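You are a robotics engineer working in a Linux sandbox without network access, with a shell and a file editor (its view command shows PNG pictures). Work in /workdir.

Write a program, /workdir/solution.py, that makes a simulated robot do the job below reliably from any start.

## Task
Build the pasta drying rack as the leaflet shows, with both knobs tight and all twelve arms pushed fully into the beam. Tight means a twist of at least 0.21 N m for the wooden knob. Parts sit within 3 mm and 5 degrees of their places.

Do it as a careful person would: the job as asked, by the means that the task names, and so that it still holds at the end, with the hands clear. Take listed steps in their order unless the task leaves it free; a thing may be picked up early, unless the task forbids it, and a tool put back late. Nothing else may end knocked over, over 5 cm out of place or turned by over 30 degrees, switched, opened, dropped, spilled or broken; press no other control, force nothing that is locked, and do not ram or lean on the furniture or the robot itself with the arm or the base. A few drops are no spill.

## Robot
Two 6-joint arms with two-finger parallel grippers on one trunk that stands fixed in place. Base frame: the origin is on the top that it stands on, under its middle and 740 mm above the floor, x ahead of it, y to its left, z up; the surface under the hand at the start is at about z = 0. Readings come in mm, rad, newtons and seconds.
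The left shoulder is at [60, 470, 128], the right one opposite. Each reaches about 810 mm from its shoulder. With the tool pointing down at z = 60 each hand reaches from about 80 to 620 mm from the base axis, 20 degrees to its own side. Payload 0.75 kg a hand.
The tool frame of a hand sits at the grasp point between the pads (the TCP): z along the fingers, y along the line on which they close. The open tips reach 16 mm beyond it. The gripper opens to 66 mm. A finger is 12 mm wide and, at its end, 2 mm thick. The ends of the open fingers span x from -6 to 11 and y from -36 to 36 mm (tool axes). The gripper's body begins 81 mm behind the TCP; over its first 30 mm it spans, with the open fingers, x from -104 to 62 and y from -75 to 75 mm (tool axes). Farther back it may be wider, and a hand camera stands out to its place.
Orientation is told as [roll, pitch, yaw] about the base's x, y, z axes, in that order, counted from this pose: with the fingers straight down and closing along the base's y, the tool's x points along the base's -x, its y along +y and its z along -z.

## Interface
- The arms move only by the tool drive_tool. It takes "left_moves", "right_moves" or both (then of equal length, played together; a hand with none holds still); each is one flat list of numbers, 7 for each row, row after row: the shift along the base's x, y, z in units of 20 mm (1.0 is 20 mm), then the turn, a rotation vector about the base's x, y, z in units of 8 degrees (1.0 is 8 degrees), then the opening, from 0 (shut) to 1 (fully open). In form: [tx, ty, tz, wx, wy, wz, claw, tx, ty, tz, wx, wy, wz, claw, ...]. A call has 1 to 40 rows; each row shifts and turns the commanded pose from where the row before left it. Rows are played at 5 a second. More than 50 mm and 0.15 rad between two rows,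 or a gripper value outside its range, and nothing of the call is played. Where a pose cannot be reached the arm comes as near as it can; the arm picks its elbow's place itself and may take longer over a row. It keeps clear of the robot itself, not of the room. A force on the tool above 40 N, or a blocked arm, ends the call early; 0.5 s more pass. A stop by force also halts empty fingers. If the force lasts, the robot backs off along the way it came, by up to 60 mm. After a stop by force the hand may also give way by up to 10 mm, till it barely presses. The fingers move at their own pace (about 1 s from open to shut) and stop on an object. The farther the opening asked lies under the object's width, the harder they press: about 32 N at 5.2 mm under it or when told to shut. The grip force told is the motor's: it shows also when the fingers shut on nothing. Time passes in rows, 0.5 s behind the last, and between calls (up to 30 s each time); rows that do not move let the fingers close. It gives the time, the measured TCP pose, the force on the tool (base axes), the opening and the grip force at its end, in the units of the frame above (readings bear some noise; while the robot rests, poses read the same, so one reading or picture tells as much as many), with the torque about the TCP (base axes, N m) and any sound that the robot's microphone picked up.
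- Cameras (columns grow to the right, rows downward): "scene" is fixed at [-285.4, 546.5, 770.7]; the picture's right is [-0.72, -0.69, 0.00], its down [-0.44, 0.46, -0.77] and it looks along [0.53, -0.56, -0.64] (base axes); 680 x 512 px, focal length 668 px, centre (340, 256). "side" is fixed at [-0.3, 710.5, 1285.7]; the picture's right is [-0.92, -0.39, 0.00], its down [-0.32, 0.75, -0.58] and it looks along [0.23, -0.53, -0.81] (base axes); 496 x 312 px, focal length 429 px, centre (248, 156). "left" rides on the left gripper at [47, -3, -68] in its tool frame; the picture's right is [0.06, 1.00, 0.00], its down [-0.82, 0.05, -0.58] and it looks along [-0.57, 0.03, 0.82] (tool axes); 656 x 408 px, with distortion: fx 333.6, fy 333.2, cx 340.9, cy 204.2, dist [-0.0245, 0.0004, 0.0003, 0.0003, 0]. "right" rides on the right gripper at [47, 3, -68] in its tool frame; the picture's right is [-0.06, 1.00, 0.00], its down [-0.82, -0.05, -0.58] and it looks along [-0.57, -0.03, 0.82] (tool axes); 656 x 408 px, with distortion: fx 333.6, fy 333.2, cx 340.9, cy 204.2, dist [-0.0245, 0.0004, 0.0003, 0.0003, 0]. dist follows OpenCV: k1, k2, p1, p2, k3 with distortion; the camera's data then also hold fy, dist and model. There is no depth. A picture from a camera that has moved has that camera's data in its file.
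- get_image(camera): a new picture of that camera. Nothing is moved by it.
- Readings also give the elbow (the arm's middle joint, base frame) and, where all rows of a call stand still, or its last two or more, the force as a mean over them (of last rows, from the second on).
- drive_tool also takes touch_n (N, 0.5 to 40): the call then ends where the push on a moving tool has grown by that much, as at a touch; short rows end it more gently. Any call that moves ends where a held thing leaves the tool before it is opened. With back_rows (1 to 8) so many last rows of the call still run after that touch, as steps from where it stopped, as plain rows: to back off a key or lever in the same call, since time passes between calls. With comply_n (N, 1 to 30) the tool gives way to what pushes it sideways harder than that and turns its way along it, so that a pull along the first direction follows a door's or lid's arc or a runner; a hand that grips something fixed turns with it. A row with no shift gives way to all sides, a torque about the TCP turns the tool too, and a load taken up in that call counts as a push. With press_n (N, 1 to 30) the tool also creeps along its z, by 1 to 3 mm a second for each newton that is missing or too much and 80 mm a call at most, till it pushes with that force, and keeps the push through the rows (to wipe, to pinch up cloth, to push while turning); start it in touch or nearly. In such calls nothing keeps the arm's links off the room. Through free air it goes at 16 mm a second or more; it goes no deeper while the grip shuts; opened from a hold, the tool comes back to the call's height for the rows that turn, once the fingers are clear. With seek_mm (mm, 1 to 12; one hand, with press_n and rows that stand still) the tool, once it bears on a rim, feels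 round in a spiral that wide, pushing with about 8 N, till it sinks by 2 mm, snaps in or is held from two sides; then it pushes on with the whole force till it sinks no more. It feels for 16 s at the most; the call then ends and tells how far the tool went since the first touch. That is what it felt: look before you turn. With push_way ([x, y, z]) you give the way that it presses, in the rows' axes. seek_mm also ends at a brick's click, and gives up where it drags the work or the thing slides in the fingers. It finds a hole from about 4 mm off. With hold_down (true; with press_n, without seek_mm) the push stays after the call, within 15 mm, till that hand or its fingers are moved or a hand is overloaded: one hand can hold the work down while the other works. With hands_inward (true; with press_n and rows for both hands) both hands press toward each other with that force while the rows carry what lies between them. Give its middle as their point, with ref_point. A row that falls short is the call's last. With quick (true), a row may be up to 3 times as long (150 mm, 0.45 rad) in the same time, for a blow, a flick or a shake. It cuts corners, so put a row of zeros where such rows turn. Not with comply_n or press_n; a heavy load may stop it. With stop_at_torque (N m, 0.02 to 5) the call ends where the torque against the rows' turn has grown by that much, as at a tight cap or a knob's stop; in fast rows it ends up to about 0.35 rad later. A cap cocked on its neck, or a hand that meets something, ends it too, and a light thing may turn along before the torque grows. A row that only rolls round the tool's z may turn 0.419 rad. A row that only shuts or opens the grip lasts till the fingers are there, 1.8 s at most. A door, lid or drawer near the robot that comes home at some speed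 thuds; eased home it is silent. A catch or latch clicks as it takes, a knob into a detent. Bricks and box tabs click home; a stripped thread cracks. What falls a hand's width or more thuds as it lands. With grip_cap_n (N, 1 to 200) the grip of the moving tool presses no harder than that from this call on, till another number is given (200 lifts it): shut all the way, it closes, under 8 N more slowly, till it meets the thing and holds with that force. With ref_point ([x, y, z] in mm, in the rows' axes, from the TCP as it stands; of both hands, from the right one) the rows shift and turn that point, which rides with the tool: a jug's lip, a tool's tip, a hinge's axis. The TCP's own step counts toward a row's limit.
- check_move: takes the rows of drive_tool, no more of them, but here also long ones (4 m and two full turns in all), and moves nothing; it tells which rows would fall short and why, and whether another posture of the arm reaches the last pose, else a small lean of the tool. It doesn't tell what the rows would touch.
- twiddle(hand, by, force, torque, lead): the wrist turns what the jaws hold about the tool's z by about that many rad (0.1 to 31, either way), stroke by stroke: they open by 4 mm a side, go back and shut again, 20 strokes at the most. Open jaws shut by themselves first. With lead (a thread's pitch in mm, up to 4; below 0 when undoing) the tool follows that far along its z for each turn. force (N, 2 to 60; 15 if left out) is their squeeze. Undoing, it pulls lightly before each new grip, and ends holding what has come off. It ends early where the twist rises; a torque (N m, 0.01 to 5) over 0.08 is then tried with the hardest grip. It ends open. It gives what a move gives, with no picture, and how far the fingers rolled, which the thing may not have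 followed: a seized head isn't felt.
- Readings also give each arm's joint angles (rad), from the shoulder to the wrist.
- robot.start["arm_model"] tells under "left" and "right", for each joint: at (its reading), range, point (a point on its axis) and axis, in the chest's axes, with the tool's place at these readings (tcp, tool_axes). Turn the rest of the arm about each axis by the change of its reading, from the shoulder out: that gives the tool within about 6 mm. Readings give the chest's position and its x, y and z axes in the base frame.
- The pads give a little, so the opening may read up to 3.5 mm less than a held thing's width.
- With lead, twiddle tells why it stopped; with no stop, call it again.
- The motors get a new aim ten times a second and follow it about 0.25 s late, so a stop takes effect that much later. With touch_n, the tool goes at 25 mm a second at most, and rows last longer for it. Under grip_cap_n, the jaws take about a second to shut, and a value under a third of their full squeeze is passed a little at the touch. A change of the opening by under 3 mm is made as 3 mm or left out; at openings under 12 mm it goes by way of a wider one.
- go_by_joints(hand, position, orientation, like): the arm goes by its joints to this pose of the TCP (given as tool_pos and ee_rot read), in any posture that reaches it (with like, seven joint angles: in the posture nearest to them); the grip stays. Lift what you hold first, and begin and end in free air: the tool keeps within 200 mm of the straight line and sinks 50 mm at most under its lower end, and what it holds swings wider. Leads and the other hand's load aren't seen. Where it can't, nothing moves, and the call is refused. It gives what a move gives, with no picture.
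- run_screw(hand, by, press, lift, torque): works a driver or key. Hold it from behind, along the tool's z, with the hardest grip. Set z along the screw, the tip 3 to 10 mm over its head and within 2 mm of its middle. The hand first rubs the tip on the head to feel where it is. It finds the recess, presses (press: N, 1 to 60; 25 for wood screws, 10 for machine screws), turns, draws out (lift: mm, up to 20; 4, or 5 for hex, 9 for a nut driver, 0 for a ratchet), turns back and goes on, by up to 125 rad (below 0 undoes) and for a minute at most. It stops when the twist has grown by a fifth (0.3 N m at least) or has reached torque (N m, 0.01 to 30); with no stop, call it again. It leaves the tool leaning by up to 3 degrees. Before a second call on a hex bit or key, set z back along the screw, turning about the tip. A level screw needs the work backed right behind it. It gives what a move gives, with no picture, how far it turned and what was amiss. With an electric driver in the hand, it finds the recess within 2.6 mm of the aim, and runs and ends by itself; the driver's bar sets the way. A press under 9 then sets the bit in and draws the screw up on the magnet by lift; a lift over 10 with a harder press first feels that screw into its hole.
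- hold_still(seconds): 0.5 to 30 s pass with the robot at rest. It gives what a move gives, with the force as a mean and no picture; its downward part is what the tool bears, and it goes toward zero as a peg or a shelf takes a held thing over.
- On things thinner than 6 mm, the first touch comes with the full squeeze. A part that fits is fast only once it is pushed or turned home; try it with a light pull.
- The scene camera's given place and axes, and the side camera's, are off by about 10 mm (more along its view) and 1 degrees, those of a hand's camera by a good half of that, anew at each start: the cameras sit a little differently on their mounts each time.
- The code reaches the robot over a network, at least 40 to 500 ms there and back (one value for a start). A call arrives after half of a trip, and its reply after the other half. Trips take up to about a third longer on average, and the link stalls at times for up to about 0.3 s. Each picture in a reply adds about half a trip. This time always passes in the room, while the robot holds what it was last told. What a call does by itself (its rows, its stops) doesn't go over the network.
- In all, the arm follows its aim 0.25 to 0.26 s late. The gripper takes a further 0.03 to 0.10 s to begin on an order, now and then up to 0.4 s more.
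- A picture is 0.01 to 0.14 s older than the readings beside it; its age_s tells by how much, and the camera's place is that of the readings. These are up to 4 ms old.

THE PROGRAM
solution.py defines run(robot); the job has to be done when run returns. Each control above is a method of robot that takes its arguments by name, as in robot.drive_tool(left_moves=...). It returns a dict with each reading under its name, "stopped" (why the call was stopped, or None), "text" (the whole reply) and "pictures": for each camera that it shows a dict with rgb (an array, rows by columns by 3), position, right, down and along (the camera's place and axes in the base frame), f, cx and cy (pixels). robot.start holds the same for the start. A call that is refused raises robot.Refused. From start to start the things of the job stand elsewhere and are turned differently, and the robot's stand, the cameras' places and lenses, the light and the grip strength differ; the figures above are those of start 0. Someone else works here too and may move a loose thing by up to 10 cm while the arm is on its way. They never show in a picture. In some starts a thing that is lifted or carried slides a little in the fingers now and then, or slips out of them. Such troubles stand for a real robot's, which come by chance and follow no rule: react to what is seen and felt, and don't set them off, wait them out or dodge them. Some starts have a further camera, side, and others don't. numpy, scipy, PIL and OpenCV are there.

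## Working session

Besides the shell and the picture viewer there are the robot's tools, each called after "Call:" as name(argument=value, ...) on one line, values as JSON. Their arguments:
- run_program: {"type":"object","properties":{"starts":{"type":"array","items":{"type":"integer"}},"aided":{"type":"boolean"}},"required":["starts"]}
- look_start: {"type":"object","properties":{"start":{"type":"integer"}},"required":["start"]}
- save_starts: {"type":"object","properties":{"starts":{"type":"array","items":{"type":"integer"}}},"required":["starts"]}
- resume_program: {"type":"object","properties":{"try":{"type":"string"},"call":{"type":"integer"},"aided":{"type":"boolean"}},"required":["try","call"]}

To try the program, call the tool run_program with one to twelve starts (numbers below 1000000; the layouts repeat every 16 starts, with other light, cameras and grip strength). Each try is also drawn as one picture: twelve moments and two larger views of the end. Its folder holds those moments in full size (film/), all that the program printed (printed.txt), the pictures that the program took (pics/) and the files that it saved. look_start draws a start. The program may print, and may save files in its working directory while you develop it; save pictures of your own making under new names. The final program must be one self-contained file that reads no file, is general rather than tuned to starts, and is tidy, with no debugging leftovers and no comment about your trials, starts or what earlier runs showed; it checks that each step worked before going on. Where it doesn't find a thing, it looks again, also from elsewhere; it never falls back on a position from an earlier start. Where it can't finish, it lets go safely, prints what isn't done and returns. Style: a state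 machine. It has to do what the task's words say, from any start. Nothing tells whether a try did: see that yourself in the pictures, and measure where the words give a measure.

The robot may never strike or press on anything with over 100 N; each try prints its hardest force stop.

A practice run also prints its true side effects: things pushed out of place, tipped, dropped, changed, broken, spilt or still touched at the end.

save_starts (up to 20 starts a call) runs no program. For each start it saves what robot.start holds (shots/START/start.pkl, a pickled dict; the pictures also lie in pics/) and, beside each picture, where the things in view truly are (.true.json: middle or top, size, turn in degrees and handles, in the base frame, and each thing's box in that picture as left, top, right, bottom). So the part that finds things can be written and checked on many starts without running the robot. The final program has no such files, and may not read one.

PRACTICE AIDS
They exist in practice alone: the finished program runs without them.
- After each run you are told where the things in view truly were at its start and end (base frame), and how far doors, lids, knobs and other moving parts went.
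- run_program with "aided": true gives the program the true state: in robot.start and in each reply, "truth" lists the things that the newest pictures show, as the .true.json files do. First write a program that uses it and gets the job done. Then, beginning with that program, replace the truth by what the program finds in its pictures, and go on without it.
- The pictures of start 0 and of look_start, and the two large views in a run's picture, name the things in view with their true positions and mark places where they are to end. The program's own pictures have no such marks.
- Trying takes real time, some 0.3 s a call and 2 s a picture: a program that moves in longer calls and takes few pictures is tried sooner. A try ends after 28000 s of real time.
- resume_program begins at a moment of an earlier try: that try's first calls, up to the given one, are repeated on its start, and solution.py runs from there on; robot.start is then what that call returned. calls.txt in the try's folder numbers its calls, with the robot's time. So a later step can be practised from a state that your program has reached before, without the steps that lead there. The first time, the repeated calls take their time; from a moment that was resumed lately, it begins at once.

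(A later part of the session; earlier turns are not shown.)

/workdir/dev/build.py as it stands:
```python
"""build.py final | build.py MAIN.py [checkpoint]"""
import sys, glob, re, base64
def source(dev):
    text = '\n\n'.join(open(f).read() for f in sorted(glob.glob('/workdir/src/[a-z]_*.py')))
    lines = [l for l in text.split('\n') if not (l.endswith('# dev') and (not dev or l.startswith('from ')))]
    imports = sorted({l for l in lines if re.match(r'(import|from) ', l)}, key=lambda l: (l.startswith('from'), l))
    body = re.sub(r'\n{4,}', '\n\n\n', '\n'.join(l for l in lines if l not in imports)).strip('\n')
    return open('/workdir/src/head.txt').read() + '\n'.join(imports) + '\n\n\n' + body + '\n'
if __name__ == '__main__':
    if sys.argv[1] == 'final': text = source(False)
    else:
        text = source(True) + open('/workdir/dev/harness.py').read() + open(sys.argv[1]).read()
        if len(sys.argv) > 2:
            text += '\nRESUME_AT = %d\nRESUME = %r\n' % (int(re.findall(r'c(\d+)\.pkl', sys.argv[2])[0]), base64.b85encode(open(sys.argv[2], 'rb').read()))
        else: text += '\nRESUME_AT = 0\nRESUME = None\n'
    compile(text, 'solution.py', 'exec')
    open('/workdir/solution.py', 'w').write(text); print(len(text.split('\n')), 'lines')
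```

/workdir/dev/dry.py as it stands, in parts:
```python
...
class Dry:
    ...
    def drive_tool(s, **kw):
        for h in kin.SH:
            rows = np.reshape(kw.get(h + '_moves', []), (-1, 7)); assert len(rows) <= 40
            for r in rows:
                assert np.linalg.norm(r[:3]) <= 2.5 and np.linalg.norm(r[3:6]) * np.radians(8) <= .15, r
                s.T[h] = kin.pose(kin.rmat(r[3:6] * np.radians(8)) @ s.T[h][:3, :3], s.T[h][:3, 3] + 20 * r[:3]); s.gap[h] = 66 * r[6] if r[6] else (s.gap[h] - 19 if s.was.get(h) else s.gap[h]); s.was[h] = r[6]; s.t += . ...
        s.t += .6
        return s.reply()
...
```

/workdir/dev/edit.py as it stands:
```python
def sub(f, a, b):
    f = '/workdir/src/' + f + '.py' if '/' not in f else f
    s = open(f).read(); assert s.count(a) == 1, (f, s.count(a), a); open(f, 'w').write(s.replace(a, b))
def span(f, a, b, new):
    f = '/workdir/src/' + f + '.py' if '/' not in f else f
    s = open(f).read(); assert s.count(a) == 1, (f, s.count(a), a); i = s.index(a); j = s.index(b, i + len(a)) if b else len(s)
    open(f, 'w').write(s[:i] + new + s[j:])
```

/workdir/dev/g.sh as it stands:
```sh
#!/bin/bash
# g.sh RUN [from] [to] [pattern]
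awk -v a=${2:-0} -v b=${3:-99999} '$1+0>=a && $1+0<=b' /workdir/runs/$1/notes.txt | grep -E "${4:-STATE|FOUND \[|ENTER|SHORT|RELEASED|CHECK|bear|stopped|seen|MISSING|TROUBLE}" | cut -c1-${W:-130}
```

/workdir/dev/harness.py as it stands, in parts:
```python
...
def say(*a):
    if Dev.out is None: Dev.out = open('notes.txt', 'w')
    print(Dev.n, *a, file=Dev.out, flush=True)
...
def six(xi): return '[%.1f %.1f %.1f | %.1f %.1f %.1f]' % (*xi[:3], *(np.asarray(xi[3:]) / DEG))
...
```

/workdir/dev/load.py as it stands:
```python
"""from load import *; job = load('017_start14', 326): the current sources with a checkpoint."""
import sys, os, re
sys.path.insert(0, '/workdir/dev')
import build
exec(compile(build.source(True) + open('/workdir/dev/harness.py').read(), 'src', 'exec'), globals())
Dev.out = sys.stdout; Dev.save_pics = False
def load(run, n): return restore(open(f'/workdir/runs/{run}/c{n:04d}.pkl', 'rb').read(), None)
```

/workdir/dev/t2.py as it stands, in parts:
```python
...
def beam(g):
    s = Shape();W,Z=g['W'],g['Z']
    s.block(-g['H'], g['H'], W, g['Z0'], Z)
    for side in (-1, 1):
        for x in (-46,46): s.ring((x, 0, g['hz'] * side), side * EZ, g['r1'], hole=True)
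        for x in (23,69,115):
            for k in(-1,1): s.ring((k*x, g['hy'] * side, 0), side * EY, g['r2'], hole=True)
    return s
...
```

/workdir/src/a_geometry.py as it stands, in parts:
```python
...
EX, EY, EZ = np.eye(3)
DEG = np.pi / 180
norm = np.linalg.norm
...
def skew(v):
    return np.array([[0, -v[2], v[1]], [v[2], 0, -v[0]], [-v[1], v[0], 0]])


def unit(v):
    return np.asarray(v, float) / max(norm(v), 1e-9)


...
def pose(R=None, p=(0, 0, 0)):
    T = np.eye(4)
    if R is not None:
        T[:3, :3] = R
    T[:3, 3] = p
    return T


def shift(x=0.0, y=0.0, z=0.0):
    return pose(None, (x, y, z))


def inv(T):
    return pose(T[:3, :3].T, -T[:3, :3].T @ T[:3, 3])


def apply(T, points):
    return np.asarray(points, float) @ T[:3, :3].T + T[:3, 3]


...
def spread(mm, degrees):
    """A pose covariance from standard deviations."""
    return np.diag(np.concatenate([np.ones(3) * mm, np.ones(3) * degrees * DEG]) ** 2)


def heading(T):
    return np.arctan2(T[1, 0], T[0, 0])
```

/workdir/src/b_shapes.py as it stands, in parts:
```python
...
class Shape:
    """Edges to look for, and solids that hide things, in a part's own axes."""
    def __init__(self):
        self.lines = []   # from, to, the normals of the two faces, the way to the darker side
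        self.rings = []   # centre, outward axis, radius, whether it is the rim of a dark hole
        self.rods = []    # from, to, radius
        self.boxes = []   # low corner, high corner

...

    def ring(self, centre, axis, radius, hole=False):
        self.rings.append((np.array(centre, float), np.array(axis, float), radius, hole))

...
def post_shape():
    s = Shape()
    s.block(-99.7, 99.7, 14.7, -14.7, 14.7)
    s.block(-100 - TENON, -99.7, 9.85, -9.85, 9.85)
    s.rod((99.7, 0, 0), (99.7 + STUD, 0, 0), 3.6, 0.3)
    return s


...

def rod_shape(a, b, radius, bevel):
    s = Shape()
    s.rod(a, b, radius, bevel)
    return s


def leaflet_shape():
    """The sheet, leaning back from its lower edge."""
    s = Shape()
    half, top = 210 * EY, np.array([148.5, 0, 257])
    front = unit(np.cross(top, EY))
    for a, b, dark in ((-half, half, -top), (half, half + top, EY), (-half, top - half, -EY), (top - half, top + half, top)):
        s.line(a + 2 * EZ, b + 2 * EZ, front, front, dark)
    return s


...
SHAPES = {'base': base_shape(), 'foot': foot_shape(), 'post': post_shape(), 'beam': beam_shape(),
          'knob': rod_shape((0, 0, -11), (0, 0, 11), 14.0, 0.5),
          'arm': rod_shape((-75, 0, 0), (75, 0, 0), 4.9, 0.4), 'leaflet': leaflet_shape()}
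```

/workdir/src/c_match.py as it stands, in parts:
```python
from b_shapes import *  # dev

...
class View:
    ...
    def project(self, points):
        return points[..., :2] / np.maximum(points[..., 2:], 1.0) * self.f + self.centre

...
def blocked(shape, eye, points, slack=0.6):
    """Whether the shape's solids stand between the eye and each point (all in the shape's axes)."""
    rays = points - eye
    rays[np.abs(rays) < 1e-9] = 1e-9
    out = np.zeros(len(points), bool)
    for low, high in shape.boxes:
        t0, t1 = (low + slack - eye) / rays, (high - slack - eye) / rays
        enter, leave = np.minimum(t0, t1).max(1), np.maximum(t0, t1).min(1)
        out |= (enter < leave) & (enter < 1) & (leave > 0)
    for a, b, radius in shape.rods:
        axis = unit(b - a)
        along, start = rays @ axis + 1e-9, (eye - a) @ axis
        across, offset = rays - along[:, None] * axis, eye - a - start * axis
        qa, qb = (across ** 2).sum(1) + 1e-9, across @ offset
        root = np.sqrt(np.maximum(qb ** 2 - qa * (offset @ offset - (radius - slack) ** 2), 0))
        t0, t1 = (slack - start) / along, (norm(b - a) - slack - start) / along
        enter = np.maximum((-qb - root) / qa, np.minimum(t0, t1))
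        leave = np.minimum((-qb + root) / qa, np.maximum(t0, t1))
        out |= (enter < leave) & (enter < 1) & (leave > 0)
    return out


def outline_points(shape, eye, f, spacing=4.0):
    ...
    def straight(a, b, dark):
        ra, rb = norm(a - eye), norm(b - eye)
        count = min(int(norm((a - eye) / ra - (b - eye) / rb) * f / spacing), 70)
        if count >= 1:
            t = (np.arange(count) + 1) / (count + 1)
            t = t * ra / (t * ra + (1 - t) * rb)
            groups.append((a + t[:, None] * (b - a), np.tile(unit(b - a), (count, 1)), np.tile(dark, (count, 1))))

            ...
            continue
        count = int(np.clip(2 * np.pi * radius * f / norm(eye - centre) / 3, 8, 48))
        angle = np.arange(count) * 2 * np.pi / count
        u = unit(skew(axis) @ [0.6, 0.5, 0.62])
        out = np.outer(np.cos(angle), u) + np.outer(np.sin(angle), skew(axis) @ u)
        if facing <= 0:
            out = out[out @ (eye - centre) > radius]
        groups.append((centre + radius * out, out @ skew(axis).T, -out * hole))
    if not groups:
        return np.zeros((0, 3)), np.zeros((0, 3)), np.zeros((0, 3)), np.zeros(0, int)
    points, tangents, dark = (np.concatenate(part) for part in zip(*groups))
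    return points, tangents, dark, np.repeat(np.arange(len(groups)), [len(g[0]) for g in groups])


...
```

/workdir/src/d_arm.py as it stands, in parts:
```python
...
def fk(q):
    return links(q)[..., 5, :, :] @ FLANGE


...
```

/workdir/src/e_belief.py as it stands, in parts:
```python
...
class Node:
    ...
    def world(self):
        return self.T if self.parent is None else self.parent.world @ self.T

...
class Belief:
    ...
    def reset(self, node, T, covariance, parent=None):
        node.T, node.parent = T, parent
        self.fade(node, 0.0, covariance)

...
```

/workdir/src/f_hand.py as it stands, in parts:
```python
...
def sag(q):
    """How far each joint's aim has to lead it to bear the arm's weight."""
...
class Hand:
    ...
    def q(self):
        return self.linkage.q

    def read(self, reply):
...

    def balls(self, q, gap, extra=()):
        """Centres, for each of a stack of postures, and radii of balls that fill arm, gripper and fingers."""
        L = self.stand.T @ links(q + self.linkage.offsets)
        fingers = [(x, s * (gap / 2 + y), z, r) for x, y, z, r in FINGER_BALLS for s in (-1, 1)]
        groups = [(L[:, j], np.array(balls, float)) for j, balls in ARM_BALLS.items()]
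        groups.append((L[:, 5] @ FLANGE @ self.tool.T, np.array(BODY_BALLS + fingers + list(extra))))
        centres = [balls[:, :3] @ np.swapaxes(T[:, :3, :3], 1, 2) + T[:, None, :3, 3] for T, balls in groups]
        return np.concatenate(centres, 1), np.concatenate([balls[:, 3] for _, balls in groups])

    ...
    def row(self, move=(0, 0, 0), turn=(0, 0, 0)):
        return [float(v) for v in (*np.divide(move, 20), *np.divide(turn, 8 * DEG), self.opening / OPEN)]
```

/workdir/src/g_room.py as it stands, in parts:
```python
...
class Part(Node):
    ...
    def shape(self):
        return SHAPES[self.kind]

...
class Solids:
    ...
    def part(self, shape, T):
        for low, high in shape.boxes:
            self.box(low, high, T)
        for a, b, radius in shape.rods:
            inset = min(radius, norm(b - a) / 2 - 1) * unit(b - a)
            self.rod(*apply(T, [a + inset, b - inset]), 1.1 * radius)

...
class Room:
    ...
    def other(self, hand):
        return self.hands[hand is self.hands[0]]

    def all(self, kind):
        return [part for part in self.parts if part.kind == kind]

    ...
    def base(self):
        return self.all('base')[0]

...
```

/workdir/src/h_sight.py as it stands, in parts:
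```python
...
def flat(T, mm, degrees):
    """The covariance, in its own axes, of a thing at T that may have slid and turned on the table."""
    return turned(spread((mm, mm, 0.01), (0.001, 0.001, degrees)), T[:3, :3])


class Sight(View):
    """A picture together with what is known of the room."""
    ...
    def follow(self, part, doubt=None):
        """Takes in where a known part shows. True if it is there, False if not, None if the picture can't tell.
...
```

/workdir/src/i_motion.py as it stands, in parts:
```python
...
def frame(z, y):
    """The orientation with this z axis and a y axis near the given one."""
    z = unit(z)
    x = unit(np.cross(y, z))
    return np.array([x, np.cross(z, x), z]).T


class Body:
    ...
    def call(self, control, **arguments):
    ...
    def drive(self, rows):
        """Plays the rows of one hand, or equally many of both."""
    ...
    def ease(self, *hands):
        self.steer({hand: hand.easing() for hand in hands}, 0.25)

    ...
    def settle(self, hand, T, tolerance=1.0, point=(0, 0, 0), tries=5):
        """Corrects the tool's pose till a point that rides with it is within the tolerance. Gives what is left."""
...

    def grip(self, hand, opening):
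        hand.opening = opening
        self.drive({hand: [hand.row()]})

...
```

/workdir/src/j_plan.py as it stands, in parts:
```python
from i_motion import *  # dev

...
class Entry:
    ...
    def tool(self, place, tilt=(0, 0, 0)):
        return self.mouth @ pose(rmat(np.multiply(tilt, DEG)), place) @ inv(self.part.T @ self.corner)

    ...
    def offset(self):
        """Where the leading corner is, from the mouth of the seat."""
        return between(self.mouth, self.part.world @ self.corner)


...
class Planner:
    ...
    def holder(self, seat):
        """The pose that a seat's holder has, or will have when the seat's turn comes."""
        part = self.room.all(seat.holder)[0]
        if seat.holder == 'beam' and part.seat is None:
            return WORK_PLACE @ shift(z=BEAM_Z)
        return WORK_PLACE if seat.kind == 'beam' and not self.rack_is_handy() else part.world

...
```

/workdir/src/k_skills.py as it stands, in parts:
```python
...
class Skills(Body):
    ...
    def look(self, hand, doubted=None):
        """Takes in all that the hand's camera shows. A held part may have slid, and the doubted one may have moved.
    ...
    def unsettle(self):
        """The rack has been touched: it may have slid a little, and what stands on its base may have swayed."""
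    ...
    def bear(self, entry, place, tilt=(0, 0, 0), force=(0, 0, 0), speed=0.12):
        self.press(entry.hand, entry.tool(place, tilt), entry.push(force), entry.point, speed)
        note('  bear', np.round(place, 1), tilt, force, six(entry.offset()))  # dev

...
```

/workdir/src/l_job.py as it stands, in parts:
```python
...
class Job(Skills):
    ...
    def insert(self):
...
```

View /workdir/tmp/a.png

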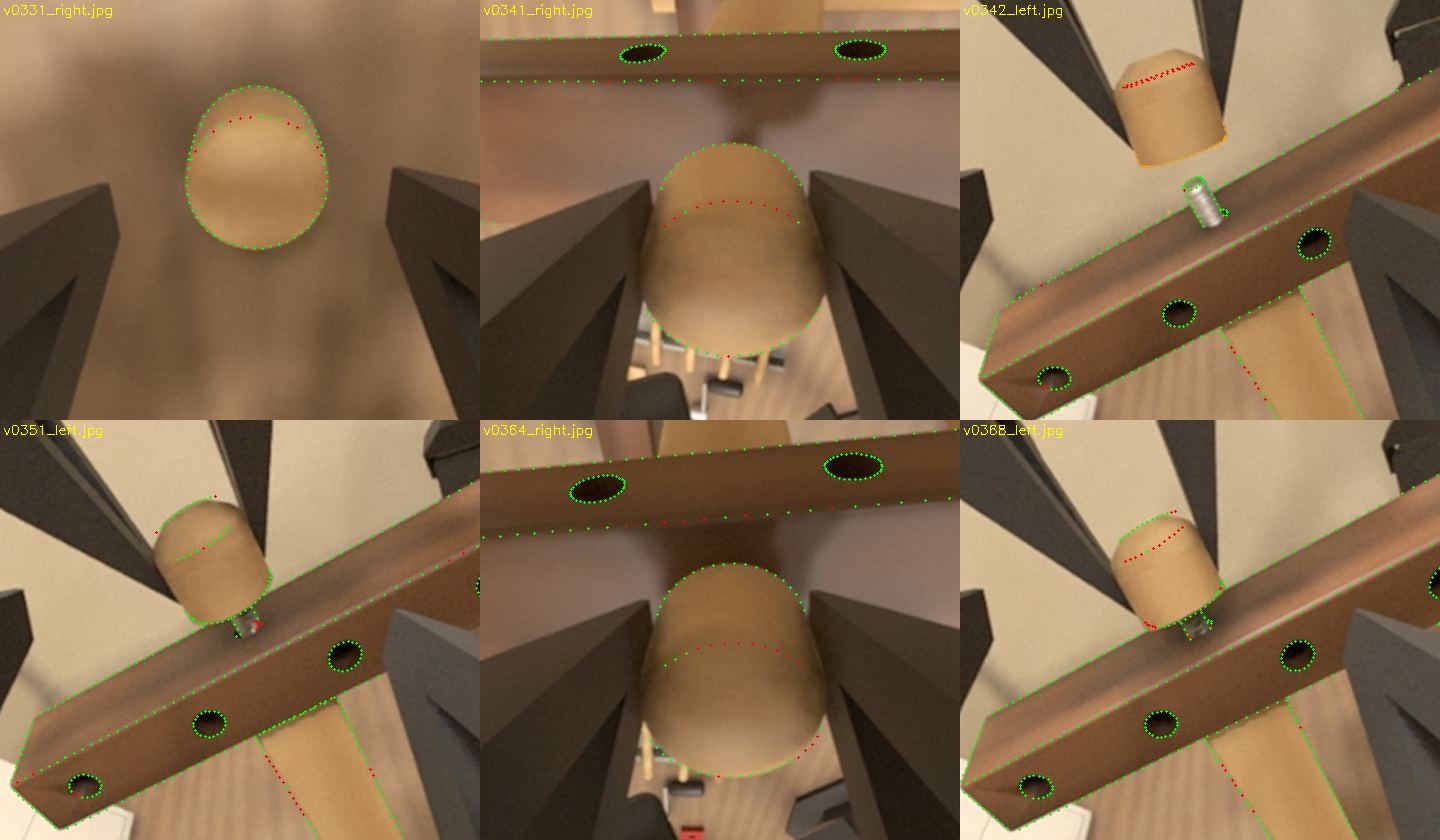

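```bash
cd /workdir && ls runs/018_start14/pics | grep png | tr '\n' ' '; cat >> dev/load.py <<'E'
import glob, json
def picture(run, n):
    """The picture of call n, and the last readings before it."""
    log = pickle.load(open(f'/workdir/runs/{run}/log.pkl', 'rb'))
    shots = [(k, kw['camera'], e) for k, c, kw, e in log if c == 'get_image']
    files = sorted(glob.glob(f'/workdir/runs/{run}/pics/*.png'), key=lambda f: int(os.path.basename(f).split('_')[0]))[-len(shots):]
    for (k, cam, e), f in zip(shots, files):
        if k == n:
            assert cam in f, (f, cam)
            return cam, dict(e['pictures'][cam], rgb=cv2.imread(f)[..., ::-1]), [e for j, c, kw, e in log if j <= n and 'left_tool_pos' in e][-1]
def sight_at(job, run, n):
    cam, pic, reading = picture(run, n)
    for hand in job.room.hands: hand.read(reading)
    return Sight(job.room, cam, pic)
E
cd dev; python3 - <<'E'
from load import *
job = load('018_start14', 335); room = job.room; knob = job.plan.part; beam = room.all('beam')[0]
ims=[]
for n in (338, 339, 341, 342):
    s = sight_at(job, '018_start14', n); s.follow(beam, (room.base, flat(room.base.T, 3, 2)))
    if n in (338,341): s.follow(knob)
    else:
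        T = inv(s.camera.world) @ knob.world; eye = inv(T)[:3, 3]; print(eye)
        u = unit(np.cross(EZ, eye)); a, z = np.meshgrid(np.arange(-20, 20, .08), np.arange(20, -40, -.08))
        px = s.project(apply(T, a[..., None] * u + z[..., None] * EZ)).astype(np.float32)
        im = cv2.remap(s.rgb, px, None, cv2.INTER_CUBIC)[..., ::-1].copy()
        for v in range(-20, 21, 2):
            for w in range(-40, 21, 2): cv2.circle(im, (int((v + 20) / .08), int((20 - w) / .08)), 2 if v % 10 == 0 and w % 10 == 0 else 0, (255, 0, 0), -1)
        ims.append(im)
cv2.imwrite('../tmp/a.png', np.hstack(ims))
E
```

```text
373_right.png 377_right.png 379_right.png 387_right.png 388_left.png 390_right.png 391_left.png 399_right.png 400_left.png 402_right.png 403_left.png 405_right.png 406_left.png 414_right.png 415_left.png 418_left.png 0   follow right beam 11 n220 s0.95 ok  [-1.1 0.5 -0.3 | -1.0 -0.3 1.1] chi 6
0   follow right knob 16 n42 s0.80 ok  [0.0 0.7 0.7 | -0.1 0.0 -0.0] chi 1
0   follow left beam 11 n306 s0.96 ok  [-0.9 -0.7 0.5 | 0.1 0.3 -0.1] chi 2
[  10.29 -148.73   -6.35]
0   follow right beam 11 n240 s0.98 ok  [0.1 -0.2 -0.0 | -0.2 0.0 0.2] chi 2
0   follow right knob 16 n50 s0.83 ok  [0.0 0.2 0.4 | 0.1 0.0 0.0] chi 0
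0   follow left beam 11 n306 s0.96 ok  [0.1 0.1 0.1 | 0.1 0.1 -0.0] chi 1
[  -0.34 -156.02   12.99]
```

View /workdir/tmp/a.png

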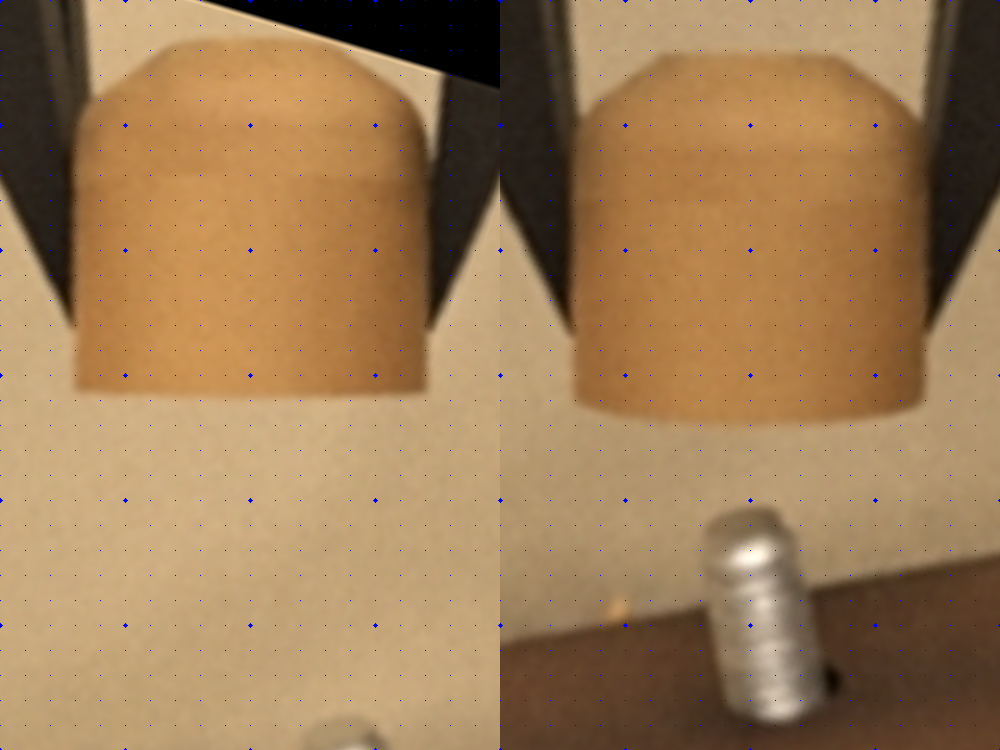

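```bash
cd /workdir && python3 - <<'E'
import sys; sys.path.insert(0, 'dev')
from edit import *
sub('b_shapes', """        self.rings = []   # centre, outward axis, radius, whether it is the rim of a dark hole
""", """        self.rings = []   # centre, outward axis, radius, the slopes of the two faces, whether it rims a dark hole
        self.cones = []   # from, to, the radius at either
""")
span('b_shapes', "    def ring(self", "    def balls(self", '''    def ring(self, centre, axis, radius, slopes=(0, 90), hole=False):
        self.rings.append((np.array(centre, float), np.array(axis, float), radius, np.multiply(slopes, DEG), hole))

    def rod(self, a, b, radius, bevel):
        a, b = np.array(a, float), np.array(b, float)
        self.rods.append((a, b, radius))
        self.cones.append((a, b, radius, radius))
        self.ring(a, unit(a - b), radius - bevel)
        self.ring(b, unit(b - a), radius - bevel)

''')
span('b_shapes', "def rod_shape(", "def leaflet_shape", '''def knob_shape():
    s = Shape()
    s.rods.append((-11 * EZ, 11 * EZ, 14.0))
    s.cones += [(-11 * EZ, 9.5 * EZ, 14.0, 14.0), (11.5 * EZ, 16.8 * EZ, 13.2, 7.0)]
    s.ring(-11 * EZ, -EZ, 13.9)
    for z, radius, slopes in ((9.5, 14.0, (0, 22)), (11.5, 13.2, (22, 49)), (16.8, 7.0, (49, 90))):
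        s.ring(z * EZ, EZ, radius, slopes)
    return s


def arm_shape():
    s = Shape()
    s.rod((-75, 0, 0), (75, 0, 0), 4.9, 0.4)
    return s


''')
sub('b_shapes', """          'knob': rod_shape((0, 0, -11), (0, 0, 11), 14.0, 0.5),
          'arm': rod_shape((-75, 0, 0), (75, 0, 0), 4.9, 0.4), 'leaflet'""", """          'knob': knob_shape(), 'arm': arm_shape(), 'leaflet'""")
sub('b_shapes', "3.6, 0.3)", "3.8, 0.7)")
span('c_match', "    for a, b, radius in shape.rods:\n        axis = unit(b - a)\n        toward", "    if not groups:", '''    for a, b, ra, rb in shape.cones:
        axis = unit(b - a)
        height = (eye - a) @ axis
        toward = eye - a - height * axis
        lean = (ra + (rb - ra) * height / norm(b - a)) / max(norm(toward), 1e-6)
        if abs(lean) < 1:
            for s in (-1, 1):
                out = lean * unit(toward) + s * np.sqrt(1 - lean ** 2) * skew(axis) @ unit(toward)
                straight(a + ra * out, b + rb * out, np.zeros(3))
    for centre, axis, radius, slopes, hole in shape.rings:
        if hole and axis @ unit(eye - centre) < 0.2:
            continue
        count = int(np.clip(2 * np.pi * radius * f / norm(eye - centre) / 3, 8, 48))
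        angle = np.arange(count) * 2 * np.pi / count
        u = unit(skew(axis) @ [0.6, 0.5, 0.62])
        out = np.outer(np.cos(angle), u) + np.outer(np.sin(angle), skew(axis) @ u)
        one, two = (np.cos(s) * (out @ (eye - centre) - radius) + np.sin(s) * axis @ (eye - centre) > 0 for s in slopes)
        out = out[one | two if slopes[1] - slopes[0] > 1 else one ^ two]   # a blunt edge shows only in the outline
        groups.append((centre + radius * out, out @ skew(axis).T, -out * hole))
''')
E
cat > dev/e13.py <<'E'
def main(robot, job):
    self = job; entry = self.entry; hand = entry.hand; helper = self.room.other(hand)
    def report(tag):
        say(tag, six(entry.offset()), 'lead', ((hand.aim - hand.q - sag(hand.q)) / DEG).round(2), 'q6 %.2f' % hand.q[5], 'M', hand.torque, 'knob', (inv(entry.holder.world @ self.seat.T) @ entry.part.world)[:3, 3])
    self.bear(entry, (*entry.offset()[:2], -4), force=(0, 0, -2)); report('AT')
    for k in range(3):
        r = self.call('twiddle', hand=hand.name, by=6.28, force=60, lead=1.25, torque=0.25); say(r['text'][-700:].replace('\n', ' / ') if k == 0 else ''); report('AT')
        if k == 0:
            T = inv(entry.holder.world) @ entry.part.world; hand.load = None
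        self.belief.reset(entry.part, self.seat.T @ shift(z=8), spread((.7, .7, 4), (1, 1, .01)), entry.holder)
        self.unsettle(); self.look(helper, entry.holder); report('AT seen')
E
python3 dev/build.py dev/e13.py runs/018_start14/c0365.pkl && cd dev && timeout 300 python3 dry.py 14 018_start14 | tail -8
```

```text
2070 lines
calls 372 real 0 s, cpu 1 s
```

Call:
resume_program(try="018_start14", call=365)

```text
start 14: the program ran to its end; ended at 763 s after 7 calls; force stops 0; side effects: none; picture: runs/019_start14/film.png
truly, at the start (base frame, mm): rack base middle [316.0, -107.0, 15.0], turned 100.0 degrees; cross foot middle [282.0, 63.0, 15.0], turned -5.0 degrees; rack post middle [367.0, -6.0, 15.0], turned -91.0 degrees; cross foot middle [331.0, -337.0, 15.0], turned -3.0 degrees; rack post middle [379.0, -258.0, 15.0], turned -90.0 degrees; rack beam middle [301.0, 151.0, 13.0], turned 90.0 degrees; drying arm middle [262.0, 286.0, 19.0], turned -92.0 degrees; drying arm middle [302.0, 284.0, 19.0], turned -92.0 degrees; drying arm middle [342.0, 283.0, 19.0], turned -92.0 degrees; drying arm middle [382.0, 281.0, 19.0], turned -92.0 degrees; drying arm middle [422.0, 279.0, 19.0], turned -92.0 degrees; drying arm middle [462.0, 278.0, 19.0], turned -92.0 degrees; drying arm middle [253.0, -504.0, 19.0], turned -100.0 degrees; drying arm middle [292.0, -511.0, 19.0], turned -100.0 degrees; drying arm middle [332.0, -518.0, 19.0], turned -100.0 degrees; drying arm middle [371.0, -524.0, 19.0], turned -100.0 degrees
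truly, at the end (base frame, mm): rack base middle [238.0, -75.0, 15.0], turned 96.0 degrees; cross foot middle [134.0, -87.0, 15.0], turned -84.0 degrees; rack post middle [192.0, -80.0, 139.0], turned -84.0 degrees; cross foot middle [342.0, -63.0, 15.0], turned -84.0 degrees; rack post middle [283.0, -69.0, 139.0], turned 6.0 degrees; rack beam middle [239.0, -74.0, 243.0], turned -83.0 degrees; drying arm middle [262.0, 286.0, 19.0], turned -92.0 degrees; drying arm middle [302.0, 284.0, 19.0], turned -92.0 degrees; drying arm middle [342.0, 283.0, 19.0], turned -92.0 degrees; drying arm middle [382.0, 281.0, 19.0], turned -92.0 degrees; drying arm middle [422.0, 279.0, 19.0], turned -92.0 degrees; drying arm middle [462.0, 278.0, 19.0], turned -92.0 degrees; drying arm middle [253.0, -504.0, 19.0], turned -100.0 degrees; drying arm middle [292.0, -511.0, 19.0], turned -100.0 degrees; drying arm middle [332.0, -518.0, 19.0], turned -100.0 degrees; drying arm middle [371.0, -524.0, 19.0], turned -100.0 degrees
calls 372 real 149 s, cpu 2 s
```

```bash
cd /workdir && W=420 dev/g.sh 019_start14 0 9999 "twiddle|AT |follow.*knob"; ls runs/019_start14/v* | xargs -n1 basename | tr '\n' ' '
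```

```text
366 AT [0.9 2.0 -2.7 | 0.4 0.0 -0.3] lead [-0.28 -0.58  0.69  0.16 -0.23 -0.56] q6 -0.64 M [-0.04  0.01 -0.04] knob [ 0.71 -2.04 11.27]
367 twiddle {'hand': 'right', 'by': 6.28, 'force': 60, 'lead': 1.25, 'torque': 0.25} t665.4 p[287.9, -79.3, 282.3] F[-6.0, -9.3, -3.0] M[0.25, -0.35, -0.02] gap26.5 fingers rolled: 6.074 / strokes: 6 / stopped: the arm has no room for the strokes
367 AT [-3.4 5.7 -2.7 | 32.5 31.4 167.5] lead [  -0.38   -0.4     0.37    0.47   -0.04 -187.06] q6 2.61 M [ 0.25 -0.35 -0.02] knob [  0.05 -12.07   8.49]
368   follow left knob 16 n43 s1.00 ok  [0.9 -1.1 -1.8 | 1.0 0.1 -0.0] chi 6
368 AT seen [-8.5 0.5 -7.3 | -0.7 -0.8 -180.0] lead [  -0.38   -0.4     0.37    0.47   -0.04 -187.06] q6 2.61 M [ 0.25 -0.35 -0.02] knob [ 0.68 -0.15  6.67]
369 twiddle {'hand': 'right', 'by': 6.28, 'force': 60, 'lead': 1.25, 'torque': 0.25} t710.6 p[288.1, -79.6, 280.3] F[2.6, 2.8, 3.0] M[-0.23, -0.1, 0.1] gap26.2 fingers rolled: 1.588 / strokes: 4 / stopped: the arm has no room for the strokes
369 AT [-8.5 0.5 -7.3 | -0.7 -0.8 -180.0] lead [  -0.34   -0.42    0.04    0.56    0.03 -184.65] q6 2.57 M [-0.23 -0.1   0.1 ] knob [ 0.68 -0.15  6.67]
370   follow left knob 16 n42 s1.00 ok  [0.3 -0.9 -2.1 | 0.8 0.2 -0.0] chi 3
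370 AT seen [-8.1 0.1 -7.7 | -0.4 -0.8 -180.0] lead [  -0.34   -0.42    0.04    0.56    0.03 -184.65] q6 2.57 M [-0.23 -0.1   0.1 ] knob [ 0.18 -0.15  6.3 ]
371 twiddle {'hand': 'right', 'by': 6.28, 'force': 60, 'lead': 1.25, 'torque': 0.25} t763.2 p[288.5, -89.4, 321.5] F[-2.7, -3.0, -6.5] M[0.28, -0.22, -0.04] gap66.0 stopped: the force on the tool changed by as much as was asked; the commanded pose is now the measured one / fingers rolled: 0.646 / strokes: 2
371 AT [-8.1 0.1 -7.7 | -0.4 -0.8 -180.0] lead [   0.53   -2.44   11.33   -0.05   -9.95 -212.44] q6 3.05 M [ 0.28 -0.22 -0.04] knob [ 0.18 -0.15  6.3 ]
372   follow left knob 16 n70 s0.99 ok  [-1.1 -0.9 -2.0 | 0.8 0.1 0.0] chi 5
372 AT seen [-7.2 -0.6 -7.7 | -0.5 -0.8 -180.0] lead [   0.53   -2.44   11.33   -0.05   -9.95 -212.44] q6 3.05 M [ 0.28 -0.22 -0.04] knob [-0.96 -0.2   6.32]
v0368_left.jpg v0370_left.jpg v0372_left.jpg 
```

```bash
cd /workdir && python3 - <<'E'
import sys; sys.path.insert(0, 'dev')
from edit import *
sub('i_motion', "    def grip(self, hand, opening):", '''    def roll(self, hand, angle, pace=0.4):
        """Turns the wrist alone."""
        count = int(abs(angle) / pace) + 1
        turn = fk(hand.aim)[:3, 2] * angle / count
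        hand.aim, hand.course = (q + angle * np.eye(6)[5] for q in (hand.aim, hand.course))
        self.drive({hand: [hand.row(turn=turn)] * count})

    def grip(self, hand, opening):''')
E
cat > dev/e13.py <<'E'
def main(robot, job):
    self = job; entry = self.entry; hand = entry.hand; helper = self.room.other(hand); knob = entry.part; beam = entry.holder
    def report(tag):
        say(tag, 'lead', ((hand.aim - hand.q - sag(hand.q)) / DEG).round(2), 'q6 %.2f' % hand.q[5], 'M', hand.torque, 'gap', hand.gap, 'knob', (inv(self.seat.T) @ knob.T)[:3, 3],
            'tool', (inv(beam.world @ self.seat.T) @ hand.tool.world)[:3, 3], 'base %.1f' % (heading(self.room.base.T) / DEG))
    self.bear(entry, (*entry.offset()[:2], -4), force=(0, 0, -2))
    hand.load = None; h = 8
    def measure(h):
        self.belief.reset(knob, self.seat.T @ shift(z=h), spread((.7, .7, 4), (1, 1, .01)), beam)
        self.unsettle(); self.look(helper, beam); report('AT seen'); return (inv(self.seat.T) @ knob.T)[2, 3]
    for k in range(9):
        if h > 1.8: self.roll(hand, 2.7 - hand.q[5]); report('AT')
        else:
            while hand.q[5] < 2.4:
                self.roll(hand, 0.4, 0.1); report('AT')
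                if hand.aim[5] - hand.q[5] > 1.1 * DEG:
                    measure(h)
                    for j in range(4): self.roll(hand, 0.06, 0.02); measure(h)
                    return
        h = measure(h)
        self.ease(hand); self.grip(hand, 42); self.roll(hand, -2.7 - hand.q[5]); report('AT back')
        T = pose(frame(-EZ, hand.tool.world[:3, 1]), apply(beam.world @ self.seat.T, (0, 0, h + 10)))
        self.settle(hand, T, 1.2, tries=3); self.grip(hand, 0)
E
python3 dev/build.py dev/e13.py runs/018_start14/c0365.pkl && cd dev && sed -i 's/np.radians(8) <= .15, r/np.radians(8) <= (.15 if r[:3].any() else .419), r/' dry.py && timeout 300 python3 dry.py 14 018_start14 | tail -8
```

```text
2089 lines
calls 447 real 0 s, cpu 1 s
```

Call:
resume_program(try="018_start14", call=365)

```text
start 14: the program ran to its end; ended at 764 s after 96 calls; force stops 0; side effects: pr knob0 is still touched; picture: runs/020_start14/film.png
truly, at the start (base frame, mm): rack base middle [316.0, -107.0, 15.0], turned 100.0 degrees; cross foot middle [282.0, 63.0, 15.0], turned -5.0 degrees; rack post middle [367.0, -6.0, 15.0], turned -91.0 degrees; cross foot middle [331.0, -337.0, 15.0], turned -3.0 degrees; rack post middle [379.0, -258.0, 15.0], turned -90.0 degrees; rack beam middle [301.0, 151.0, 13.0], turned 90.0 degrees; drying arm middle [262.0, 286.0, 19.0], turned -92.0 degrees; drying arm middle [302.0, 284.0, 19.0], turned -92.0 degrees; drying arm middle [342.0, 283.0, 19.0], turned -92.0 degrees; drying arm middle [382.0, 281.0, 19.0], turned -92.0 degrees; drying arm middle [422.0, 279.0, 19.0], turned -92.0 degrees; drying arm middle [462.0, 278.0, 19.0], turned -92.0 degrees; drying arm middle [253.0, -504.0, 19.0], turned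 -100.0 degrees; drying arm middle [292.0, -511.0, 19.0], turned -100.0 degrees; drying arm middle [332.0, -518.0, 19.0], turned -100.0 degrees; drying arm middle [371.0, -524.0, 19.0], turned -100.0 degrees
truly, at the end (base frame, mm): rack base middle [238.0, -78.0, 15.0], turned 95.0 degrees; cross foot middle [133.0, -87.0, 15.0], turned -85.0 degrees; rack post middle [192.0, -82.0, 139.0], turned -85.0 degrees; cross foot middle [343.0, -69.0, 15.0], turned -85.0 degrees; rack post middle [284.0, -75.0, 142.0], turned 4.0 degrees; rack beam middle [238.0, -78.0, 245.0], turned -86.0 degrees; drying arm middle [262.0, 286.0, 19.0], turned -92.0 degrees; drying arm middle [302.0, 284.0, 19.0], turned -92.0 degrees; drying arm middle [342.0, 283.0, 19.0], turned -92.0 degrees; drying arm middle [382.0, 281.0, 19.0], turned -92.0 degrees; drying arm middle [422.0, 279.0, 19.0], turned -92.0 degrees; drying arm middle [462.0, 278.0, 19.0], turned -92.0 degrees; drying arm middle [253.0, -504.0, 19.0], turned -100.0 degrees; drying arm middle [292.0, -511.0, 19.0], turned -100.0 degrees; drying arm middle [332.0, -518.0, 19.0], turned -100.0 degrees; drying arm middle [371.0, -524.0, 19.0], turned -100.0 degrees
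calls 461 real 214 s, cpu 6 s
```

```bash
cd /workdir && W=220 dev/g.sh 020_start14 0 9999 "AT |rouble|sound|reach"
```

```text
367 AT lead [-0.16 -0.32  0.38 -0.36  0.14  0.48] q6 2.68 M [-0.14  0.08  0.02] gap 26.2 knob [-50.88   0.05 -16.68] tool [-0.02 -8.2  18.14] base 7.3
368 AT seen lead [-0.16 -0.32  0.38 -0.36  0.14  0.48] q6 2.68 M [-0.14  0.08  0.02] gap 26.2 knob [0.62 0.16 7.46] tool [ 0.9  -3.46 18.18] base 7.0
371 AT back lead [ 0.05  0.07  0.14 -0.07  0.28 -0.35] q6 -2.70 M [-0.34  0.08  0.04] gap 42.2 knob [0.62 0.16 7.46] tool [ 1.77 -2.81 19.8 ] base 7.0
376 AT lead [ 0.1  -0.8   0.2  -0.11  0.01  0.42] q6 2.69 M [0.03 0.06 0.04] gap 26.2 knob [0.62 0.16 7.46] tool [-1.1  -0.01 17.4 ] base 7.0
377 AT seen lead [ 0.1  -0.8   0.2  -0.11  0.01  0.42] q6 2.69 M [0.03 0.06 0.04] gap 26.2 knob [-0.7  -0.23  6.33] tool [-1.04 -2.02 17.19] base 7.0
380 AT back lead [ 0.08 -0.08  0.61 -0.05 -0.2  -0.51] q6 -2.69 M [-0.33  0.04 -0.06] gap 42.2 knob [-0.7  -0.23  6.33] tool [-0.33 -1.96 19.54] base 7.0
385 AT lead [ 0.04 -0.58  0.29 -0.04 -0.08  0.54] q6 2.69 M [-0.27  0.28  0.08] gap 26.9 knob [-0.7  -0.23  6.33] tool [-1.45 -1.47 22.46] base 7.0
386 AT seen lead [ 0.04 -0.58  0.29 -0.04 -0.08  0.54] q6 2.69 M [-0.27  0.28  0.08] gap 26.9 knob [1.21 0.31 6.18] tool [ 0.71  2.3  22.21] base 6.7
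389 AT back lead [ 0.19 -0.06 -0.21  0.1   0.4  -0.64] q6 -2.69 M [ 0.1  -0.01  0.02] gap 41.8 knob [1.21 0.31 6.18] tool [ 2.96  2.3  20.66] base 6.7
392 AT lead [ 0.27 -0.55  0.34 -0.09 -0.13  0.66] q6 2.69 M [ 0.24 -0.18  0.03] gap 26.9 knob [1.21 0.31 6.18] tool [-1.68 -1.08 19.65] base 6.7
393 AT seen lead [ 0.27 -0.55  0.34 -0.09 -0.13  0.66] q6 2.69 M [ 0.24 -0.18  0.03] gap 26.9 knob [1.22 0.35 5.33] tool [ 0.54 -0.19 19.38] base 6.9
396 AT back lead [ 0.06 -0.01 -0.47  0.19  0.61 -0.4 ] q6 -2.70 M [0.11 0.03 0.03] gap 41.8 knob [1.22 0.35 5.33] tool [ 2.17  0.37 16.95] base 6.9
401 AT lead [0.34 0.19 0.23 0.19 0.43 0.12] q6 2.70 M [ 0.23 -0.32  0.02] gap 26.2 knob [1.22 0.35 5.33] tool [ 1.85  3.69 13.65] base 6.9
402 AT seen lead [0.34 0.19 0.23 0.19 0.43 0.12] q6 2.70 M [ 0.23 -0.32  0.02] gap 26.2 knob [-0.58  0.04  1.71] tool [-1.21 -1.15 14.04] base 8.6
405 AT back lead [ 0.06  0.01 -0.38 -0.02  0.47 -0.47] q6 -2.70 M [-0.15  0.13  0.  ] gap 42.2 knob [-0.58  0.04  1.71] tool [-0.29 -0.58 12.26] base 8.6
407 AT lead [ 0.21  0.08 -0.48  0.28  0.6   0.39] q6 -2.31 M [-0.43  0.08  0.03] gap 26.2 knob [-0.58  0.04  1.71] tool [ 1.45 -1.86 12.25] base 8.6
408 AT lead [ 0.21  0.07 -0.5   0.4   0.57  0.39] q6 -1.91 M [-0.06  0.06  0.09] gap 26.2 knob [-0.58  0.04  1.71] tool [ 1.72 -2.2  12.08] base 8.6
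409 AT lead [ 0.2   0.07 -0.49  0.29  0.48  0.4 ] q6 -1.51 M [ 0.11 -0.03  0.08] gap 26.2 knob [-0.58  0.04  1.71] tool [ 1.19 -2.15 12.13] base 8.6
410 AT lead [ 0.15  0.05 -0.21  0.37  0.2   0.47] q6 -1.11 M [ 0.21 -0.07  0.1 ] gap 26.2 knob [-0.58  0.04  1.71] tool [ 0.85 -2.47 13.33] base 8.6
411 AT lead [ 0.1   0.02 -0.2   0.4   0.2   0.44] q6 -0.71 M [-0.01  0.05  0.07] gap 26.2 knob [-0.58  0.04  1.71] tool [ 0.66 -2.2  13.2 ] base 8.6
412 AT lead [ 0.08 -0.03  0.01  0.37  0.09  0.47] q6 -0.31 M [ 0.21 -0.06  0.05] gap 26.2 knob [-0.58  0.04  1.71] tool [ 0.53 -1.97 13.83] base 8.6
413 AT lead [ 0.1  -0.3   0.09  0.28  0.07  0.47] q6 0.09 M [-0.42  0.01  0.05] gap 26.2 knob [-0.58  0.04  1.71] tool [ 0.89 -1.22 12.02] base 8.6
414 AT lead [ 0.15 -0.29  0.09  0.32  0.07  0.49] q6 0.49 M [-0.44  0.    0.04] gap 26.2 knob [-0.58  0.04  1.71] tool [ 1.25 -1.53 12.1 ] base 8.6
415 AT lead [ 0.17 -0.2  -0.08  0.25  0.09  0.54] q6 0.88 M [ 0.03 -0.19  0.01] gap 26.2 knob [-0.58  0.04  1.71] tool [ 0.95 -1.86 11.97] base 8.6
416 AT lead [ 0.2  -0.22  0.19  0.01 -0.23  0.45] q6 1.29 M [-0.37 -0.01  0.  ] gap 26.2 knob [-0.58  0.04  1.71] tool [ 0.13 -2.02 13.16] base 8.6
417 AT lead [ 0.19 -0.27  0.5   0.02 -0.42  0.58] q6 1.68 M [ 0.23 -0.11  0.06] gap 26.2 knob [-0.58  0.04  1.71] tool [ 0.14 -2.04 14.28] base 8.6
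418 AT lead [ 0.19 -0.28  0.51  0.03 -0.4   0.47] q6 2.09 M [-0.27  0.2   0.09] gap 26.2 knob [-0.58  0.04  1.71] tool [ 0.21 -2.01 14.28] base 8.6
419 AT lead [ 0.16 -0.3   0.41  0.1  -0.15  0.69] q6 2.48 M [-0.18  0.13  0.07] gap 26.2 knob [-0.58  0.04  1.71] tool [ 0.68 -1.38 13.58] base 8.6
420 AT seen lead [ 0.16 -0.3   0.41  0.1  -0.15  0.69] q6 2.48 M [-0.18  0.13  0.07] gap 26.2 knob [ 0.44 -0.1   1.68] tool [ 0.02  1.81 13.13] base 6.2
423 AT back lead [ 0.21  0.02  0.2   0.    0.04 -0.2 ] q6 -2.70 M [ 0.05 -0.01  0.01] gap 42.2 knob [ 0.44 -0.1   1.68] tool [ 1.64  1.15 14.23] base 6.2
427 AT lead [ 0.11 -0.63 -0.29  0.1   0.34  0.75] q6 -2.30 M [-0.42  0.06  0.02] gap 26.2 knob [ 0.44 -0.1   1.68] tool [-0.04 -1.53 11.11] base 6.2
428 AT lead [ 0.1  -0.58 -0.33  0.17  0.34  0.75] q6 -1.90 M [-0.34  0.04 -0.01] gap 26.2 knob [ 0.44 -0.1   1.68] tool [-0.03 -1.77 11.32] base 6.2
429 AT lead [ 0.12 -0.54 -0.36  0.1   0.36  0.59] q6 -1.50 M [ 0.07 -0.22  0.07] gap 26.2 knob [ 0.44 -0.1   1.68] tool [-0.18 -1.76 11.42] base 6.2
430 AT lead [ 0.12 -0.54 -0.3   0.09  0.25  0.91] q6 -1.10 M [-0.16 -0.12  0.  ] gap 26.2 knob [ 0.44 -0.1   1.68] tool [-0.3  -2.02 11.78] base 6.2
431 AT lead [ 0.11 -0.54 -0.28  0.08  0.15  0.91] q6 -0.70 M [-0.19 -0.1   0.03] gap 26.2 knob [ 0.44 -0.1   1.68] tool [-0.61 -2.2  11.84] base 6.2
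432 AT lead [ 0.13 -0.55 -0.21 -0.02  0.11  0.84] q6 -0.30 M [-0.2  -0.06  0.01] gap 26.2 knob [ 0.44 -0.1   1.68] tool [-0.72 -2.07 12.15] base 6.2
433 AT lead [ 0.13 -0.49 -0.23 -0.    0.06  0.73] q6 0.10 M [-0.22 -0.09  0.03] gap 26.2 knob [ 0.44 -0.1   1.68] tool [-0.89 -2.41 12.51] base 6.2
434 AT lead [ 0.14 -0.45 -0.3  -0.07  0.16  0.85] q6 0.50 M [-0.46  0.03  0.03] gap 26.2 knob [ 0.44 -0.1   1.68] tool [-0.94 -2.25 12.46] base 6.2
435 AT lead [ 0.13 -0.44 -0.32 -0.07  0.23  0.82] q6 0.90 M [-0.51  0.07  0.01] gap 26.2 knob [ 0.44 -0.1   1.68] tool [-0.92 -2.03 12.45] base 6.2
436 AT lead [ 0.11 -0.44 -0.32 -0.07  0.23  0.64] q6 1.30 M [-0.42  0.06  0.01] gap 26.2 knob [ 0.44 -0.1   1.68] tool [-1.03 -1.94 12.49] base 6.2
437 AT lead [ 0.09 -0.43 -0.32 -0.02  0.22  0.64] q6 1.70 M [ 0.36 -0.05  0.05] gap 26.2 knob [ 0.44 -0.1   1.68] tool [-1.06 -1.98 12.53] base 6.2
438 AT lead [ 0.1  -0.4  -0.4  -0.03  0.32  0.85] q6 2.10 M [-0.05  0.23  0.09] gap 26.2 knob [ 0.44 -0.1   1.68] tool [-0.92 -1.94 12.41] base 6.2
439 AT lead [ 0.09 -0.4  -0.39 -0.02  0.33  0.87] q6 2.50 M [0.03 0.15 0.09] gap 26.2 knob [ 0.44 -0.1   1.68] tool [-0.95 -1.87 12.5 ] base 6.2
440 AT seen lead [ 0.09 -0.4  -0.39 -0.02  0.33  0.87] q6 2.50 M [0.03 0.15 0.09] gap 26.2 knob [ 0.25 -0.17  0.65] tool [-0.24 -0.38 12.42] base 6.4
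443 AT back lead [ 0.18 -0.    0.07  0.06  0.19 -0.14] q6 -2.70 M [-0.23  0.17 -0.01] gap 42.2 knob [ 0.25 -0.17  0.65] tool [ 1.53 -0.68 12.72] base 6.4
448 AT lead [-0.   -1.    0.17  0.05 -0.06  0.84] q6 -2.30 M [-0.3   0.17  0.09] gap 26.5 knob [ 0.25 -0.17  0.65] tool [ 1.12 -1.09 12.59] base 6.4
449 AT lead [-0.02 -0.88 -0.11  0.12  0.16  0.93] q6 -1.90 M [-0.12 -0.1   0.07] gap 26.5 knob [ 0.25 -0.17  0.65] tool [ 1.17 -1.18 12.18] base 6.4
450 AT lead [ 0.03 -0.86  0.09  0.1  -0.07  1.08] q6 -1.50 M [ 0.24 -0.27  0.01] gap 26.5 knob [ 0.25 -0.17  0.65] tool [ 1.18 -1.81 13.36] base 6.4
451 AT lead [ 0.04 -0.87  0.29  0.12 -0.27  1.06] q6 -1.10 M [0.26 0.03 0.11] gap 26.5 knob [ 0.25 -0.17  0.65] tool [ 1.07 -2.12 14.22] base 6.4
452 AT lead [-0.02 -0.82  0.28  0.11 -0.35  1.11] q6 -0.70 M [-0.29 -0.05  0.02] gap 26.5 knob [ 0.25 -0.17  0.65] tool [ 0.47 -2.23 14.62] base 6.4
453 AT seen lead [-0.02 -0.82  0.28  0.11 -0.35  1.11] q6 -0.70 M [-0.29 -0.05  0.02] gap 26.5 knob [ 0.28 -0.08  0.12] tool [ 0.03 -1.47 14.49] base 6.4
455 AT seen lead [-0.03 -0.8   0.29  0.11 -0.34  0.65] q6 -0.63 M [-0.3   0.   -0.01] gap 26.5 knob [ 0.29 -0.1   0.08] tool [ 0.15 -1.52 14.62] base 6.5
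457 AT seen lead [-0.08 -0.8   0.3   0.15 -0.34  0.87] q6 -0.58 M [0.33 0.   0.07] gap 26.5 knob [ 0.3  -0.07  0.02] tool [-0.05 -1.41 14.57] base 6.5
459 AT seen lead [-0.09 -0.78  0.31  0.16 -0.33  1.  ] q6 -0.52 M [-0.02  0.2   0.08] gap 26.5 knob [ 0.34 -0.07 -0.  ] tool [-0.06 -1.33 14.7 ] base 6.6
461 AT seen lead [-0.11 -0.78  0.29  0.16 -0.24  0.95] q6 -0.46 M [0.14 0.09 0.12] gap 26.5 knob [ 0.34 -0.08 -0.14] tool [-0.07 -1.24 14.6 ] base 6.6
```

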